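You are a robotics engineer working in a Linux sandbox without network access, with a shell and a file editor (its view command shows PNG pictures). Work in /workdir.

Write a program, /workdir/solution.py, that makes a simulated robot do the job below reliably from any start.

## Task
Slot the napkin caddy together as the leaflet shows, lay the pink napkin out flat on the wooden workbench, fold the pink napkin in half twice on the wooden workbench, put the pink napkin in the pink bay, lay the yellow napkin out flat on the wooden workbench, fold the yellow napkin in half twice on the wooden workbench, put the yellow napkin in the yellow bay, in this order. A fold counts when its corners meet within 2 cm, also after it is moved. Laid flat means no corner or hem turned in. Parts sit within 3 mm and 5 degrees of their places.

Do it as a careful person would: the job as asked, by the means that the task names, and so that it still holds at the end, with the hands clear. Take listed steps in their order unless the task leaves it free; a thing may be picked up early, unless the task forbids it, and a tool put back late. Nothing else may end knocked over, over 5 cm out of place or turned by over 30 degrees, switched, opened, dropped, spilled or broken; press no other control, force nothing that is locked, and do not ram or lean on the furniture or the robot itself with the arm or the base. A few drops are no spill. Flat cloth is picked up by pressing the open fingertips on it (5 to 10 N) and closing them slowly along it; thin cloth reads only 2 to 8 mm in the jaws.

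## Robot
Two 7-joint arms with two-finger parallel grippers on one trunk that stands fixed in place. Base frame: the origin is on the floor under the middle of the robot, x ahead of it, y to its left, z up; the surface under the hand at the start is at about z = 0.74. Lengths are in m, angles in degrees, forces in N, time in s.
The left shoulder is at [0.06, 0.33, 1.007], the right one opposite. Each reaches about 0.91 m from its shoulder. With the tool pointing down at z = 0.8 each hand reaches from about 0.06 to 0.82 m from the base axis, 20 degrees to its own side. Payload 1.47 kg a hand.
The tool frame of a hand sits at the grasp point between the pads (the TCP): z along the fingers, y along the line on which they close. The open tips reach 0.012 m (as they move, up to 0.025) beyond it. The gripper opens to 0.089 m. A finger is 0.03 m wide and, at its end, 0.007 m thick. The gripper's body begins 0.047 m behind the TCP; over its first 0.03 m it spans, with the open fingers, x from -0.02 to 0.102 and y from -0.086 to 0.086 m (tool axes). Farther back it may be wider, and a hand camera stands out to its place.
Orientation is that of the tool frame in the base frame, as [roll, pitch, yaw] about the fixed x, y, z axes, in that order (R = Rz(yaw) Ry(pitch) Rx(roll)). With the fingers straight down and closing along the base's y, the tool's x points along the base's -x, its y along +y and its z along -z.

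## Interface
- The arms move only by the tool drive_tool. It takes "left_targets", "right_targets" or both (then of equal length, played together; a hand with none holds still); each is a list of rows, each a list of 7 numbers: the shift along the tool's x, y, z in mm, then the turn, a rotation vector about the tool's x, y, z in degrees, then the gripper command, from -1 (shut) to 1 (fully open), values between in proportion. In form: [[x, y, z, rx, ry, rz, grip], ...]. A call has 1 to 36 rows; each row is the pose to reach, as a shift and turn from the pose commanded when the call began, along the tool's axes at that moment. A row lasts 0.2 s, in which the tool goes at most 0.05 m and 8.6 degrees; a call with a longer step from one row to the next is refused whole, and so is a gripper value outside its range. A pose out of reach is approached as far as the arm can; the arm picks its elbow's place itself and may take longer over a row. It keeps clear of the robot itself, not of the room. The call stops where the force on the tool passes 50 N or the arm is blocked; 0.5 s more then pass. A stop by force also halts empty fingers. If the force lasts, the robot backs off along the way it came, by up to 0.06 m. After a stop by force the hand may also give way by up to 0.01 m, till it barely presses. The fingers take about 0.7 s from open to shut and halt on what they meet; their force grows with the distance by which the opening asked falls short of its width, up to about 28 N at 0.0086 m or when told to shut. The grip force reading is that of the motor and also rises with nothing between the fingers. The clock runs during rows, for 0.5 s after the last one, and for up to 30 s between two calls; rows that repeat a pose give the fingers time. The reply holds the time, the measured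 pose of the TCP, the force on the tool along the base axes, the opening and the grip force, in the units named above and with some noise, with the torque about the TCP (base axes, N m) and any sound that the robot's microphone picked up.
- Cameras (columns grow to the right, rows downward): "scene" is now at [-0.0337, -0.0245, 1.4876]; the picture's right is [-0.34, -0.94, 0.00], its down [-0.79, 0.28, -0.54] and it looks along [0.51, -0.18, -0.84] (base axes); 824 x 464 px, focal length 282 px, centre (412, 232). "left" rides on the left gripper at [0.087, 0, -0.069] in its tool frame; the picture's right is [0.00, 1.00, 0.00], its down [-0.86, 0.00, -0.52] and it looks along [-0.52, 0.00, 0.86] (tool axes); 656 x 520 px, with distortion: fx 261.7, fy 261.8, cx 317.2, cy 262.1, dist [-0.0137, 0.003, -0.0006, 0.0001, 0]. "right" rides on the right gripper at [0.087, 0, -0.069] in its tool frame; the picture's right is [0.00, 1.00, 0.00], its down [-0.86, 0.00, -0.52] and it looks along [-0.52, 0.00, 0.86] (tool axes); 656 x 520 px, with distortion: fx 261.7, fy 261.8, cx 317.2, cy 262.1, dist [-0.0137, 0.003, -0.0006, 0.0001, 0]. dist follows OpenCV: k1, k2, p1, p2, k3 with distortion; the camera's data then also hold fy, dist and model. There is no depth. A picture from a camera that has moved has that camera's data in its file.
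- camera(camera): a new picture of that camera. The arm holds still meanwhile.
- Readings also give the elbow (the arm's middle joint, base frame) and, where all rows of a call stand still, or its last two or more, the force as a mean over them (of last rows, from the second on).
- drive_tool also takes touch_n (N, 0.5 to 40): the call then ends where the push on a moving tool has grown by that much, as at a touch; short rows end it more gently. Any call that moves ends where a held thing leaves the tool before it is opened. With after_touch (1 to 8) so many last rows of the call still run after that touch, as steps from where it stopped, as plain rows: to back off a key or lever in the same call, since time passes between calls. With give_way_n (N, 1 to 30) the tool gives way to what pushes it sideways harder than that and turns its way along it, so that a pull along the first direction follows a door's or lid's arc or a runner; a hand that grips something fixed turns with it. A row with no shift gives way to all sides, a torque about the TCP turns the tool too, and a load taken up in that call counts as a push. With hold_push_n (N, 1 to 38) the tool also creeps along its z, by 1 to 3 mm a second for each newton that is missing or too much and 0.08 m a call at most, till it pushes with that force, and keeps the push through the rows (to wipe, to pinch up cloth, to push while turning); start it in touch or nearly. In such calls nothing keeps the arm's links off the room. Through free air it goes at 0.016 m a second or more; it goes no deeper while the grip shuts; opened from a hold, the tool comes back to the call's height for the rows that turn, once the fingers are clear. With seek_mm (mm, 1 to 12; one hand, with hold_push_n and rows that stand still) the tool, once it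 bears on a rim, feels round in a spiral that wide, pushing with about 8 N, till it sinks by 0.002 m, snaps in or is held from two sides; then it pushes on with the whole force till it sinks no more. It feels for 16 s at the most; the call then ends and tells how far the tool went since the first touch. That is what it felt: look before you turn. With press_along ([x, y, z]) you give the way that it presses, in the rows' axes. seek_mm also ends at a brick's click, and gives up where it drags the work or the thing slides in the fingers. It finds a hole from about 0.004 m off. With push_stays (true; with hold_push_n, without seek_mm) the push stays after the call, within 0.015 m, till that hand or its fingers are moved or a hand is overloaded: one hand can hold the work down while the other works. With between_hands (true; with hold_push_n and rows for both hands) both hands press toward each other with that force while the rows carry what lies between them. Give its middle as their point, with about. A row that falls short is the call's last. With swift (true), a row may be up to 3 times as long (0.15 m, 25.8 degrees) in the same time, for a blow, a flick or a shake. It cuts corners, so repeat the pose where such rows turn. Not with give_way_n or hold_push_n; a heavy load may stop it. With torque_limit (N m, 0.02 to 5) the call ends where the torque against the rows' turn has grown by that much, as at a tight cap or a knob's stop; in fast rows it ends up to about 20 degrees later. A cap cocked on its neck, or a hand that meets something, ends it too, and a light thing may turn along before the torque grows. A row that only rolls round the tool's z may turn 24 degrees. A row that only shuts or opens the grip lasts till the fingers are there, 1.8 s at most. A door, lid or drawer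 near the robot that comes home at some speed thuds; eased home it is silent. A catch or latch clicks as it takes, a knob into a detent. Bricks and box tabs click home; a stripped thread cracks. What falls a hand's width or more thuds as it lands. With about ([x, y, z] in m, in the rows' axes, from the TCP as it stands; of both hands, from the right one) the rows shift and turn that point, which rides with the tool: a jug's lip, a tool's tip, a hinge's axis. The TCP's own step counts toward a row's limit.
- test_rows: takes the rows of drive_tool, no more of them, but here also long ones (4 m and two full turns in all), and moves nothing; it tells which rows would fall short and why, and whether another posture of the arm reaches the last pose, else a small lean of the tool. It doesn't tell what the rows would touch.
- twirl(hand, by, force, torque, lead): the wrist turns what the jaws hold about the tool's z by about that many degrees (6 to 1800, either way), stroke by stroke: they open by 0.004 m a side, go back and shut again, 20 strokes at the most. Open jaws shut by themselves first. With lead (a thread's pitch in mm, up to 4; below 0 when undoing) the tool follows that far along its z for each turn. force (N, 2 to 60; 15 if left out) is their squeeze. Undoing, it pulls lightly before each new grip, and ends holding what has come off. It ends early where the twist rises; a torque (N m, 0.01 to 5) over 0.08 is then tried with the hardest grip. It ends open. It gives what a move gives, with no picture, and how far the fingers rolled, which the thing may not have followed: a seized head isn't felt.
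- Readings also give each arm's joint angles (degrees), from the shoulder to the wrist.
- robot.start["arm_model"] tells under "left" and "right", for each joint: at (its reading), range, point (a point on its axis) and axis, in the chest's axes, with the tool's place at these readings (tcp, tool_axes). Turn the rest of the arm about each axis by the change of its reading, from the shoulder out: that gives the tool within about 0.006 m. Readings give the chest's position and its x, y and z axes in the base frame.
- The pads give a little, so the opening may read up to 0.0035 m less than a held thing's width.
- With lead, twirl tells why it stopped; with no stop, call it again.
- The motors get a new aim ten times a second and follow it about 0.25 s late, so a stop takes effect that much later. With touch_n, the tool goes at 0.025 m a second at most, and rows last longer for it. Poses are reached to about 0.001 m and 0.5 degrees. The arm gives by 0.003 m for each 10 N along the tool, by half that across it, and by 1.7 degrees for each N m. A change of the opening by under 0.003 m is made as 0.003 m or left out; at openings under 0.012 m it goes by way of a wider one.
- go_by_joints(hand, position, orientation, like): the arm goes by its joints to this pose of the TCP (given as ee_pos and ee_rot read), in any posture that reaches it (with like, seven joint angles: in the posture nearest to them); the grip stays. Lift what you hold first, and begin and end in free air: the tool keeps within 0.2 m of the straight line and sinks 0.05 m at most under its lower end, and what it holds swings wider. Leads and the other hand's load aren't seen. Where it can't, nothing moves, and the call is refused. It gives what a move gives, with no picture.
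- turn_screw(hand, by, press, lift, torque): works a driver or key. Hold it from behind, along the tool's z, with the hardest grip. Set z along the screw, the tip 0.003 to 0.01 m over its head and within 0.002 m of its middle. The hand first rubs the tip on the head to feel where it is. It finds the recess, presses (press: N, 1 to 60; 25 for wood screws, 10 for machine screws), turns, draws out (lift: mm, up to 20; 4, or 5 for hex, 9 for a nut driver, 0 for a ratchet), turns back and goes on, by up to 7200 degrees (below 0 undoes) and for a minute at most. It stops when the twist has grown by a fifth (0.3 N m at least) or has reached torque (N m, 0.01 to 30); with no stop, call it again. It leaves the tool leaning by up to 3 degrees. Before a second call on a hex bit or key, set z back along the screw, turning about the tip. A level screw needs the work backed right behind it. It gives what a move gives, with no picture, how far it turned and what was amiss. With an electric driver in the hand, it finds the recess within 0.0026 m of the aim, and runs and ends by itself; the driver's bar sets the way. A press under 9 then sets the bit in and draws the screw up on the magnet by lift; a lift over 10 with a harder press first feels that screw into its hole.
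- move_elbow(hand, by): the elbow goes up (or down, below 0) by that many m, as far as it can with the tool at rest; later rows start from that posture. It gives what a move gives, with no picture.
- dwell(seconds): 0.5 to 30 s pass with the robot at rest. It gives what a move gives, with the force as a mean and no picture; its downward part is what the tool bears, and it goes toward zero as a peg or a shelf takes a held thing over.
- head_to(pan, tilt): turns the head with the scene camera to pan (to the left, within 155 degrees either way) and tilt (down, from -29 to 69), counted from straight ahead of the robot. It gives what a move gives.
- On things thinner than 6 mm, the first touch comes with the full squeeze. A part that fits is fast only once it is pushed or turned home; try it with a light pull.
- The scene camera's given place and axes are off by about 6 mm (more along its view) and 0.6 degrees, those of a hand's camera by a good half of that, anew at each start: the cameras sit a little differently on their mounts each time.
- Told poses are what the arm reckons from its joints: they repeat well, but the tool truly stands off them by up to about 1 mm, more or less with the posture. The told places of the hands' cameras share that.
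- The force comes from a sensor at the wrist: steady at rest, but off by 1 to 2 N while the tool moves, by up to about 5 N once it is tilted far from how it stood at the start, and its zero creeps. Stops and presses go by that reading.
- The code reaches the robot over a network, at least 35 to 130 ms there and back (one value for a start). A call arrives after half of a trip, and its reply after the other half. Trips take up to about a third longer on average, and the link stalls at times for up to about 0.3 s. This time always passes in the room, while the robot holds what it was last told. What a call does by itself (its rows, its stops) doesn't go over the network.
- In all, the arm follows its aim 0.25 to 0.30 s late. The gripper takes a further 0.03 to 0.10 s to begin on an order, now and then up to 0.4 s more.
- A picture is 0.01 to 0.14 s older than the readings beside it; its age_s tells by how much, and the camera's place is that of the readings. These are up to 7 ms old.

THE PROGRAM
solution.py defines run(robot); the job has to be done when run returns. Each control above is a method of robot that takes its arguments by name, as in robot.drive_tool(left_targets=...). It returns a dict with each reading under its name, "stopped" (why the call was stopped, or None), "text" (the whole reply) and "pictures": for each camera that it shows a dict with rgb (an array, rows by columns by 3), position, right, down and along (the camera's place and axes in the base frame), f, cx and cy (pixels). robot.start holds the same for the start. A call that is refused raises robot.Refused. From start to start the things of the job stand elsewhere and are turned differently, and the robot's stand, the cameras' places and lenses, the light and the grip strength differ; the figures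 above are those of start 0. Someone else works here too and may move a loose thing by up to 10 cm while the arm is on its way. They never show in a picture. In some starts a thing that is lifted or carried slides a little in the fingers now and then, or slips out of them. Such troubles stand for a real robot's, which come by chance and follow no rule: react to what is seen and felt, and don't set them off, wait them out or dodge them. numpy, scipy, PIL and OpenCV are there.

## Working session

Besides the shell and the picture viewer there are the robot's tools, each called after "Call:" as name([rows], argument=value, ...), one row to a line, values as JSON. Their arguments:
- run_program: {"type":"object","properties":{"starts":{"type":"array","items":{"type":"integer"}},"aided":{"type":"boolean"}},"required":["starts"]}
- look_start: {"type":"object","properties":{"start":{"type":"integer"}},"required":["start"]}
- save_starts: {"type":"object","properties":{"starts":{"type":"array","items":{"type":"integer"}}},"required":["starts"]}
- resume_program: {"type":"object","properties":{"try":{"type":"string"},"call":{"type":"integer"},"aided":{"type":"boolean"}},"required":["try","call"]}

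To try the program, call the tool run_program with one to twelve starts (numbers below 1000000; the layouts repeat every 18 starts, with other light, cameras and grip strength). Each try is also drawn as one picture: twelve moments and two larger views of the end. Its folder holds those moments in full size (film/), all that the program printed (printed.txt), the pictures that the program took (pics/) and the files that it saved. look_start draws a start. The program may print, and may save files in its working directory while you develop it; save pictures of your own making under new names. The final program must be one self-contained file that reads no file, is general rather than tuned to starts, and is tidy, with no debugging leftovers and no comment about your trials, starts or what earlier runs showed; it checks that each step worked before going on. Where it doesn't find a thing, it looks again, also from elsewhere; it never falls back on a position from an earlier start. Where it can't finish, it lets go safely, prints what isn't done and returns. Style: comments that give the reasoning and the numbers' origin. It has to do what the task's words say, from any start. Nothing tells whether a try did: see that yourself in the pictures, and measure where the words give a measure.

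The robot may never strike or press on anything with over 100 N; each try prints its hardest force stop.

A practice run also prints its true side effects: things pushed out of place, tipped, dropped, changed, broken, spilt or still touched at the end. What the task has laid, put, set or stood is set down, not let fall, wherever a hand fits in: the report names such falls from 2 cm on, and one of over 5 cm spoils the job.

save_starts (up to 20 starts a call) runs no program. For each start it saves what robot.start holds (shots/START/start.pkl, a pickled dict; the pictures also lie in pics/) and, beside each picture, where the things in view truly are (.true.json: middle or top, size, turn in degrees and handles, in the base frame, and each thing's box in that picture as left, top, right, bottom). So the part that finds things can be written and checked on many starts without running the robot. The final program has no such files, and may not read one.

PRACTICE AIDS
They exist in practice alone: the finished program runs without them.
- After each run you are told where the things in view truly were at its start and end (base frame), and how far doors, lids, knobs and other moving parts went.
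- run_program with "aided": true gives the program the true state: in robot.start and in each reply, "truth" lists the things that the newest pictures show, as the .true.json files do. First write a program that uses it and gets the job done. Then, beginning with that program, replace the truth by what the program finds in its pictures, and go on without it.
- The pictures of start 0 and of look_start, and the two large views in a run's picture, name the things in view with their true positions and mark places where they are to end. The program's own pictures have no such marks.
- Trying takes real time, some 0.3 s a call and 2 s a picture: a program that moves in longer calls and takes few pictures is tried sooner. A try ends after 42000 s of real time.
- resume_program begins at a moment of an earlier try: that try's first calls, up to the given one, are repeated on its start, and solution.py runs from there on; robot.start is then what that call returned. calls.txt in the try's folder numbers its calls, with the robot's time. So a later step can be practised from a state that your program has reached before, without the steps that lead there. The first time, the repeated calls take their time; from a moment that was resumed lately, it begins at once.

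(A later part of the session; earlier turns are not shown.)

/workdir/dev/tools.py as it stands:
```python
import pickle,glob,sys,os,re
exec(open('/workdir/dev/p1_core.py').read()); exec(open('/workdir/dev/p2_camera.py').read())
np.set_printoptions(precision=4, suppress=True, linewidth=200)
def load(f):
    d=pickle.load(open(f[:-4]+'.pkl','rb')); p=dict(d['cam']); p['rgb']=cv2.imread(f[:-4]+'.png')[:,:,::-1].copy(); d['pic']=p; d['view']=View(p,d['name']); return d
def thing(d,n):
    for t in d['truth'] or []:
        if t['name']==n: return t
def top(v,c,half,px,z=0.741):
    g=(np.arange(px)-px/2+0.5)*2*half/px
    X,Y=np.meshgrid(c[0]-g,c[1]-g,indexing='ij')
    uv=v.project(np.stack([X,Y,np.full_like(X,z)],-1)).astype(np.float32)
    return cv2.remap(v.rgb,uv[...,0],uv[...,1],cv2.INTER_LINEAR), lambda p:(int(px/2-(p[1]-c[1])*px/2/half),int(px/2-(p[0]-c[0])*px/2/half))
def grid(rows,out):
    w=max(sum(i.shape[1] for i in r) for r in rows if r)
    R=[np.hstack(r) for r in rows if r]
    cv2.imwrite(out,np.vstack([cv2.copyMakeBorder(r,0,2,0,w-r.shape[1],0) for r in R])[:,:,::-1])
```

```bash
cd /workdir; ls runs | tail -30; cat dev/exp9.py; cat dev/sheet.py dev/show.py dev/multi.sh dev/mont.py dev/t1.py
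```

```text
018_start68
019_start68
020_start68
021_start68
022_start68
023_start68
024_start68
025_start68
026_start68
027_start68
028_start68
029_start68
030_start68
031_start68
032_start68
033_start68
034_start68
035_start68
036_start68
037_start68
038_start68
039_start68
040_start68
041_start68
042_start68
043_start68
044_start62
045_start68
046_start66
047_start66
V=1
def pinch2(w,h,place,out,gap,lean,force,pre=2,outside=0.002):
    yaw=wound(h,place,heading(out)+90,180); roll=-lean*np.sign(direction(yaw-90)@out)
    start=place-(gap/2-outside)*out
    w.travel({h:pose(start+0.025*np.sin(np.radians(lean))*out,0.80,yaw,0,roll,gap)}); w.go(h,pose(z=PRESSED_Z+0.002),step=0.02); start=w.aim[h][:2].copy()
    peek(w,h); gaps=[gap]*pre+[*np.linspace(gap,0.013,3)[1:],0,0]
    w.move({h:[pose(start-(gap-g)/2*out,gap=g) for g in gaps]},hold_push_n=force); o=w.opening(h); w.go(h,pose(z=0.785),pose())
    log('PINCH',gap,lean,force,o,w.opening(h)); peek(w,h); return w.opening(h)>0.0007
def run(robot):
    robot=Spy(robot); w=Worker(robot); DBG['colour']='pink'; w.caddy=Frame.level((0.448,-0.416),0.748,-12); w.park('left')
    for gap,lean,force in ((0.03,0,6),(0.03,3,6),(0.03,0,10),(0.04,0,6),(0.04,3,9)):
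        above(w,'right'); c=C()[:,:2]; out=np.array([0.9039,0.4278]); al=np.array([-out[1],out[0]])
        if pinch2(w,'right',c[2]+0.018*al+0.001*out,out,gap,lean,force): break
exec(open('/workdir/dev/tools.py').read())
# sheet.py px name cams runs...
px=int(sys.argv[1]); name=sys.argv[2]+' napkin'; cams=sys.argv[3].split(','); rows=[]
for r in sys.argv[4:]:
    rng=None
    if '@' in r: r,x=r.split('@'); rng=list(map(int,x.split('-')))
    row=[]
    for f in sorted(glob.glob(r+'/v*.png')):
        if rng and not rng[0]<=int(f[-7:-4])<=rng[1]: continue
        d=load(f); T=thing(d,name)
        if d['name'] not in cams or T is None: continue
        v=d['view']
        if T['top_z']>0.83:
            u=v.project(T['centre']); h=int(0.22*v.lens[0,0]/np.linalg.norm(v.frame.origin-T['centre']))
            im=cv2.resize(cv2.getRectSubPix(v.rgb,(2*h,2*h),tuple(map(float,u))),(px,px)); to=lambda p:tuple(int(a) for a in (v.project(p)-u+h)*px/2/h)
        else: im,to=top(v,T['centre'],0.2,px)
        for i,c in enumerate(T['own_corners']): cv2.circle(im,to(c),2,(0,0,255),-1); cv2.putText(im,str(i),to(c),0,0.4,(0,0,255),1)
        cv2.putText(im,r.split('start')[-1]+' '+f[-7:-4]+' %.2f'%T['lies_open'],(2,12),0,0.45,(0,255,0),1)
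        row.append(im)
    n=1800//px
    rows+=[row[i:i+n] for i in range(0,len(row),n)]
grid(rows,'/workdir/dev/v.png')
# show.py run [px] : every picture of a run, cropped round the napkin (side views as saved)
exec(open('/workdir/dev/tools.py').read())
r=sys.argv[1]; px=int(sys.argv[2]) if len(sys.argv)>2 else 360; col=sys.argv[3] if len(sys.argv)>3 else 'pink'; rng=list(map(int,sys.argv[4].split('-'))) if len(sys.argv)>4 else (0,999); ims=[]; T=None
for f in sorted(glob.glob(r+'/v*.png')):
    d=load(f); T=thing(d,col+' napkin') or T; v=d['view']; s=f[:-8]+'s'+f[-7:]
    if not rng[0]<=int(f[-7:-4])<=rng[1]: continue
    if os.path.exists(s): im=cv2.imread(s)[:,135:465,::-1]; im=cv2.resize(im,(px,px))
    elif T is None: continue
    else:
        dist=np.linalg.norm(v.frame.origin-T['centre']); u=v.project(T['centre']); h=int(0.17*v.lens[0,0]/dist)
        if dist<0.25: u=np.array([317.,300]); h=170
        im=cv2.resize(cv2.getRectSubPix(v.rgb,(2*h,2*h),tuple(map(float,u))),(px,px),interpolation=cv2.INTER_CUBIC)
        for i,c in enumerate(T['own_corners']): cv2.circle(im,tuple(int(a) for a in (v.project(c)-u+h)*px/2/h),2,(0,0,255),-1)
    im=im.copy(); cv2.putText(im,f[-7:-4],(2,px-5),0,0.5,(0,255,0),1); ims.append(im)
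n=1800//px; grid([ims[i:i+n] for i in range(0,len(ims),n)],'/workdir/dev/v.png')
#!/bin/bash
# multi.sh px runs... : show.py for several runs, stacked
cd /workdir; px=$1; shift; i=0
for R in "$@"; do echo "== $R"; grep -E 'STATE|PINCH' $R/log.txt | cut -c1-200 | sed -e 's/^\[[^]]*\] //' -e 's/STATE //' -e 's/0\.\([0-9]\)/.\1/g'; python3 dev/show.py $R $px; cp dev/v.png /tmp/m$i.png; i=$((i+1)); done
python3 - $i <<'P'
import sys,cv2,numpy as np
I=[cv2.imread('/tmp/m%d.png'%k) for k in range(int(sys.argv[1]))]; w=max(i.shape[1] for i in I)
cv2.imwrite('/workdir/dev/v.png',np.vstack([cv2.copyMakeBorder(i,0,4,0,w-i.shape[1],0) for i in I]))
P
import sys,cv2,numpy as np
# usage: mont.py out cols scale files...
out,cols,sc=sys.argv[1],int(sys.argv[2]),float(sys.argv[3])
ims=[]
for f in sys.argv[4:]:
    crop=None
    if '@' in f: f,c=f.split('@'); crop=list(map(int,c.split(',')))
    im=cv2.imread(f)
    if crop: im=im[crop[1]:crop[3],crop[0]:crop[2]]
    im=cv2.resize(im,None,fx=sc,fy=sc,interpolation=cv2.INTER_CUBIC if sc>1 else cv2.INTER_AREA)
    cv2.putText(im,f.split('/')[-1][:-4],(3,14),0,0.5,(0,0,255),1)
    ims.append(im)
h=max(i.shape[0] for i in ims); w=max(i.shape[1] for i in ims)
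ims=[cv2.copyMakeBorder(i,0,h-i.shape[0],0,w-i.shape[1],0) for i in ims]
while len(ims)%cols: ims.append(np.zeros_like(ims[0]))
cv2.imwrite(out,np.vstack([np.hstack(ims[i:i+cols]) for i in range(0,len(ims),cols)]))
exec(open('/workdir/dev/tools.py').read())
for p in ('p3_hands','p4_shapes'): exec(open(f'/workdir/dev/{p}.py').read())
import time
def draw(v,shape,fr,pts):
    im=cv2.resize(v.rgb,None,fx=2,fy=2)
    for P,c in ((shape.edges[:,:3],(255,0,0)),(pts,(0,255,0))):
        for u in v.project(fr.out(P)): cv2.circle(im,tuple((u*2+0.5).round().astype(int).tolist()),1,c,-1)
    return im
if __name__=='__main__':
  for r in ['010_start11','010_start12','010_start20']:
    D=lambda n:load(f'runs/{r}/v{n:03d}.png')
    t=time.time(); sv=D(1)['view']
    for sh in (BASE,SIDE,BOARD_TRAY):
        b,s=search(sv,sh,(0.55,-0.2),np.array([0.4,0.75]),0.005); print(r,sh.name,b.origin,b.yaw,s,time.time()-t)
        if sh is BASE: base=b
    vs=[D(n)['view'] for n in (3,4,5,6,8,9,10,11)]
    base,m=calibrate(vs,base); print(base.origin,base.yaw,m,time.time()-t)
    for v in vs:
        f,p=fit(v,BASE,base); print('  ',v.camera,(base.into(f.origin)*1000).round(2),round(f.yaw-base.yaw,3),len(p),np.std(misses(v,f,edge_hits(v,BASE,f,0.001))).round(2))
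    pickle.dump((base.origin,base.yaw,m),open(f'runs/{r}/cal.pk','wb'))
```

View /workdir/start0/pics/000_scene.png

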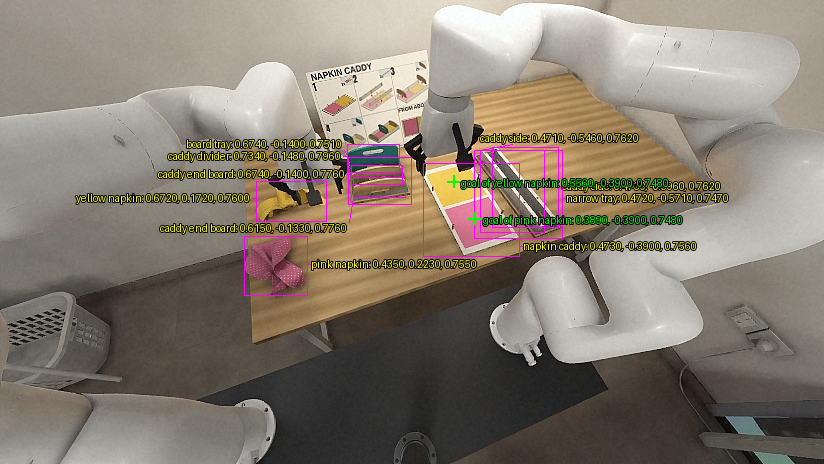

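```bash
cd /workdir; python3 - <<'E'
import json,glob
LEFT=[.308,.408,.558,.558,.408,.408,.408,.458,.458,.458,.458,.408,.258,.508,.458,.408,.458,.458]
X0=[.25,.25,.25,.3,.25,.25,.25,.25,.2,.2,.2,.2,.2,.25,.3,.25,.2,.2]
for s in range(18):
    fs=glob.glob(f'shots/{s}/**/*scene*.true.json',recursive=True)
    T=json.load(open(fs[0])); T=T if isinstance(T,list) else T.get('things',T)
    d={t['name']:t for t in T}
    def g(n):
        t=d.get(n)
        if not t: return '   -   '
        c=t.get('centre') or t.get('middle'); return '(%.2f,%5.2f)'%(c[0]-X0[s],c[1])
    print(s,X0[s],LEFT[s],'pink',g('pink napkin'),'yel',g('yellow napkin'),'tray',g('board tray'),'caddy',g('napkin caddy'))
E
for r in runs/017_*; do echo == $r; grep -E 'SPACE|PAIR|ONE|TWO|RECT|STATE seen|PINCH|WIDTH' $r/log.txt | sed -e 's/^\[[^]]*\] //' | cut -c1-75 | awk '{printf "%s | ", ($1=="TWO"?"TWO":$1=="ONE"?"ONE":$1=="STATE"?$4" "$6:$1=="SPACE"?"":$0)} END{print ""}'; done
```

```text
0 0.25 0.308 pink (0.18, 0.22) yel (0.42, 0.17) tray (0.42,-0.14) caddy (0.22,-0.39)
1 0.25 0.408 pink (0.15, 0.22) yel (0.37, 0.24) tray (0.39,-0.06) caddy (0.22,-0.29)
2 0.25 0.558 pink (0.17, 0.41) yel (0.38, 0.35) tray    -    caddy (0.22,-0.14)
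3 0.3 0.558 pink (0.17, 0.44) yel (0.37, 0.35) tray (0.38, 0.11) caddy (0.22,-0.14)
4 0.25 0.408 pink (0.17, 0.32) yel (0.40, 0.23) tray (0.40,-0.03) caddy (0.29,-0.26)
5 0.25 0.408 pink (0.15, 0.31) yel (0.42, 0.20) tray (0.37,-0.03) caddy (0.22,-0.29)
6 0.25 0.408 pink (0.15, 0.31) yel (0.38, 0.21) tray (0.41,-0.04) caddy (0.22,-0.29)
7 0.25 0.458 pink (0.11, 0.36) yel (0.38, 0.29) tray    -    caddy (0.22,-0.24)
8 0.2 0.458 pink (0.14, 0.35) yel (0.38, 0.25) tray (0.38, 0.03) caddy (0.20,-0.22)
9 0.2 0.458 pink (0.15, 0.28) yel (0.37, 0.24) tray (0.42, 0.00) caddy (0.35,-0.23)
10 0.2 0.458 pink (0.14, 0.29) yel (0.41, 0.26) tray (0.41, 0.00) caddy (0.22,-0.24)
11 0.2 0.408 pink (0.08, 0.27) yel (0.28, 0.23) tray (0.43,-0.03) caddy (0.20,-0.29)
12 0.2 0.258 pink (0.18, 0.08) yel (0.37, 0.12) tray (0.40,-0.17) caddy (0.25,-0.42)
13 0.25 0.508 pink (0.11, 0.40) yel (0.36, 0.36) tray (0.40, 0.04) caddy (0.22,-0.19)
14 0.3 0.458 pink (0.15, 0.32) yel (0.42, 0.29) tray (0.41, 0.01) caddy (0.22,-0.24)
15 0.25 0.408 pink (0.12, 0.24) yel (0.36, 0.28) tray (0.38,-0.04) caddy (0.22,-0.29)
16 0.2 0.458 pink (0.14, 0.33) yel (0.34, 0.32) tray (0.40,-0.01) caddy (0.22,-0.24)
17 0.2 0.458 pink (0.15, 0.30) yel (0.40, 0.27) tray (0.41, 0.01) caddy (0.22,-0.24)
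== runs/017_start54
 | 0.338 0.32 | RECT [ 94. 196. 163. 194.] [ 9. 11. 40.  3.] 0.338 | PAIR 0.4939194405073767 | ONE | PINCH [0.0021] | 0.531 0.51 | RECT [145. 173. 270. 208.] [27. 24. 37. 24.] 0.531 | PAIR 0.297544560938078 | ONE | PINCH [0.0028] | 0.392 0.38 | RECT [250. 140. 250.  90.] [23. 30.  9. 28.] 0.392 | PAIR 1.7683722734064151 | TWO | PINCH [0.0048, 0.0087] | WIDTH 0.2188 | 0.532 0.51 | RECT [265. 138. 262. 122.] [13.  1. 13. 13.] 0.532 | PAIR 2.5052830485068327 | TWO | PINCH [0.0023, 0.0021] | WIDTH 0.22060000000000002 | 1.001 0.96 | RECT [252. 244. 255. 247.] [4. 1. 0. 5.] 1.001 | PINCH [0.0021, 0.0021] | 0.494 0.46 | RECT [253. 114. 261. 123.] [1. 1. 3. 5.] 0.494 | PINCH [0.0021] | 0.324 0.31 | RECT [196. 117. 133. 173.] [ 3.  1.  4. 42.] 0.324 | 
== runs/017_start55
 | 0.368 0.35 | PINCH [0.0051] |  | 0.254 0.25 | PINCH [0.0016] |  | 0.398 0.37 | RECT [190. 149. 172. 180.] [25. 58. 23. 15.] 0.398 | PAIR 1.6709348776386959 | ONE | PINCH [0.0048] | 0.422 0.41 | RECT [161.  78. 306. 217.] [17. 15. 46.  2.] 0.422 | PAIR 0.9162689393487302 | TWO | PINCH [0.0024, 0.0056] | WIDTH 0.22039999999999998 | 0.674 0.65 | RECT [252. 186. 258. 139.] [1. 2. 1. 3.] 0.674 | PAIR 2.49775509892879 | TWO | PINCH [0.0019, 0.0019] | WIDTH 0.21989999999999998 | 0.998 0.96 | RECT [254. 244. 253. 244.] [6. 2. 2. 4.] 0.998 | PINCH [0.0019, 0.0029] | 0.504 0.49 | RECT [257. 113. 261. 126.] [4. 0. 1. 4.] 0.504 | PINCH [0.0048] | 0.284 0.26 | RECT [131. 141. 126. 131.] [1. 1. 5. 7.] 0.284 | 
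== runs/017_start56
 | 0.257 0.25 | RECT [ 88. 192. 123. 169.] [ 7. 11. 18.  4.] 0.257 | PAIR 0 | ONE | PINCH [0.002] | 0.446 0.43 | RECT [262. 137. 195. 163.] [ 0. 26. 41. 32.] 0.446 | PAIR 1.6503080452064924 | TWO | PINCH [0.002, 0.006] | WIDTH 0.2314 | 1.023 0.97 | RECT [254. 252. 254. 251.] [ 2.  1. 17.  2.] 1.023 | PAIR 2.493306892649662 | TWO | PINCH [0.002, 0.0015] | 0.966 0.91 | RECT [257. 243. 254. 233.] [12.  0. 17.  8.] 0.966 | PAIR 2.2204579857847553 | TWO | PINCH [0.002, 0.008] | WIDTH 0.21630000000000002 | 1.014 0.96 | RECT [254. 254. 249. 251.] [ 3. 11.  6.  9.] 1.014 | PAIR 2.1998177910918737 | TWO | PINCH [0.002, 0.002] | WIDTH 0.21519999999999997 | 0.928 0.88 | RECT [252. 254. 261. 204.] [11. 10.  9.  2.] 0.928 | PAIR 2.025518074634787 | TWO | PINCH [0.002, 0.002] | WIDTH 0.20959999999999998 | 1.027 0.97 | RECT [255. 255. 255. 251.] [ 2. 11.  7.  8.] 1.027 | PAIR 2.045080341414758 | TWO | PINCH [0.002, 0.0027] | WIDTH 0.21889999999999998 | 
== runs/017_start59
 | 0.318 0.3 | RECT [195.  99. 178. 146.] [10. 30. 38.  7.] 0.318 | PAIR 0 | ONE | PINCH [0.0019] | 0.588 0.56 | RECT [301. 167.  83. 334.] [ 1.  3.  0. 81.] 0.588 | PAIR 1.353472752773491 | TWO | PINCH [0.0019, 0.0] | 0.553 0.53 | RECT [252. 184. 104. 275.] [19.  3.  0. 57.] 0.553 | PAIR 1.1665303956230504 | TWO | PINCH [0.0043, 0.0027] | WIDTH 0.2244 | 0.897 0.86 | RECT [254. 243. 259. 193.] [4. 1. 1. 2.] 0.897 | PAIR 2.510726658566775 | TWO | PINCH [0.0019, 0.0019] | WIDTH 0.21409999999999998 | 1.005 0.94 | RECT [253. 251. 254. 244.] [ 4.  7.  3. 10.] 1.005 | PINCH [0.0019, 0.0019] | 0.476 0.47 | RECT [258. 115. 258. 113.] [3. 1. 3. 4.] 0.476 | PINCH [0.0041] | 0.329 0.32 | RECT [212. 112. 134. 149.] [ 0.  2.  0. 20.] 0.329 | 
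== runs/017_start62
 | 
== runs/017_start65
 | 0.302 0.3 | PINCH [0.0015] |  | 0.318 0.32 | PINCH [0.0047] |  | 0.220 0.21 | RECT [ 99. 112. 112. 150.] [ 9.  6. 15. 13.] 0.22 | PAIR 0 | ONE | PINCH [0.0012] | 0.256 0.24 | RECT [105. 120. 149. 131.] [13.  6.  4.  7.] 0.256 | PAIR 0 | ONE | PINCH [0.0015] | 0.261 0.24 | RECT [108. 116. 154. 143.] [18.  3. 21.  4.] 0.261 | PAIR 0 | ONE | PINCH [0.0] | 0.241 0.25 | RECT [100. 133. 130. 127.] [13. 10.  0. 10.] 0.241 | PAIR 0 | ONE | PINCH [0.0019] | 0.641 0.61 | RECT [283. 268. 114. 209.] [35.  5. 26.  6.] 0.641 | PAIR 1.2171748752487332 | TWO | PINCH [0.0031, 0.0081] | WIDTH 0.3264 | 0.493 0.48 | RECT [ 28. 340. 376. 179.] [50. 35.  6. 31.] 0.493 | PAIR 1.8266925885522463 | TWO | PINCH [0.0025, 0.0031] | WIDTH 0.19979999999999998 | 0.687 0.65 | RECT [226. 187. 248. 241.] [39.  5.  1.  8.] 0.687 | PAIR 1.706210712776886 | TWO | PINCH [0.0028, 0.0043] | WIDTH 0.1478 | 
== runs/017_start66
 | 0.225 0.22 | PINCH [0.0] |  | 0.329 0.31 | RECT [216. 159. 151. 103.] [27.  4. 18. 29.] 0.329 | PAIR 1.3771278200935502 | ONE | PINCH [0.002] | 0.746 0.71 | RECT [186. 210. 246. 257.] [ 5. 14. 26. 36.] 0.746 | PAIR 1.6981736915907137 | TWO | PINCH [0.002, 0.0] | 0.713 0.68 | RECT [254. 154. 205. 261.] [11.  1. 19. 31.] 0.713 | PAIR 2.4794824349702473 | TWO | PINCH [0.0016, 0.0] | 0.703 0.67 | RECT [155. 203. 260. 254.] [ 1. 19. 24. 18.] 0.703 | PAIR 2.5445681957090276 | TWO | PINCH [0.002, 0.0] | 0.680 0.65 | RECT [245. 155. 207. 262.] [ 3. 12. 32. 31.] 0.68 | PAIR 1.9355685712278474 | TWO | PINCH [0.0047, 0.0] | 0.679 0.65 | RECT [251. 159. 201. 265.] [ 3. 13. 31. 39.] 0.679 | PAIR 1.8494749300913247 | TWO | PINCH [0.0023, 0.0] | 0.669 0.63 | RECT [238. 189. 193. 249.] [ 7. 35. 33. 29.] 0.669 | PAIR 1.8574448851541092 | TWO | PINCH [0.0035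, 0.0] | 
== runs/017_start68
 | 0.383 0.36 | RECT [160. 226. 164. 181.] [71. 35. 14.  3.] 0.383 | PAIR 0 | ONE | PINCH [0.0017] | 0.642 0.6 | RECT [294. 164. 308. 146.] [39. 39. 30. 47.] 0.642 | PAIR 1.526857602617884 | TWO | PINCH [0.002, 0.0037] | WIDTH 0.23629999999999998 | 0.768 0.74 | RECT [252. 166. 255. 215.] [6. 9. 1. 2.] 0.768 | PAIR 2.5445450261595175 | TWO | PINCH [0.0024, 0.0024] | WIDTH 0.2193 | 0.996 0.96 | RECT [252. 244. 254. 246.] [1. 1. 1. 4.] 0.996 | PINCH [0.002, 0.002] | 0.484 0.47 | RECT [258. 117. 256. 115.] [3. 2. 0. 4.] 0.484 | PINCH [0.0037] | 0.253 0.25 | RECT [130. 117. 128. 124.] [4. 1. 3. 3.] 0.253 | 
```

```bash
cd /workdir; python3 dev/sheet.py 150 pink left runs/017_start* 2>&1 | tail -3
```

```text
(no output)
```

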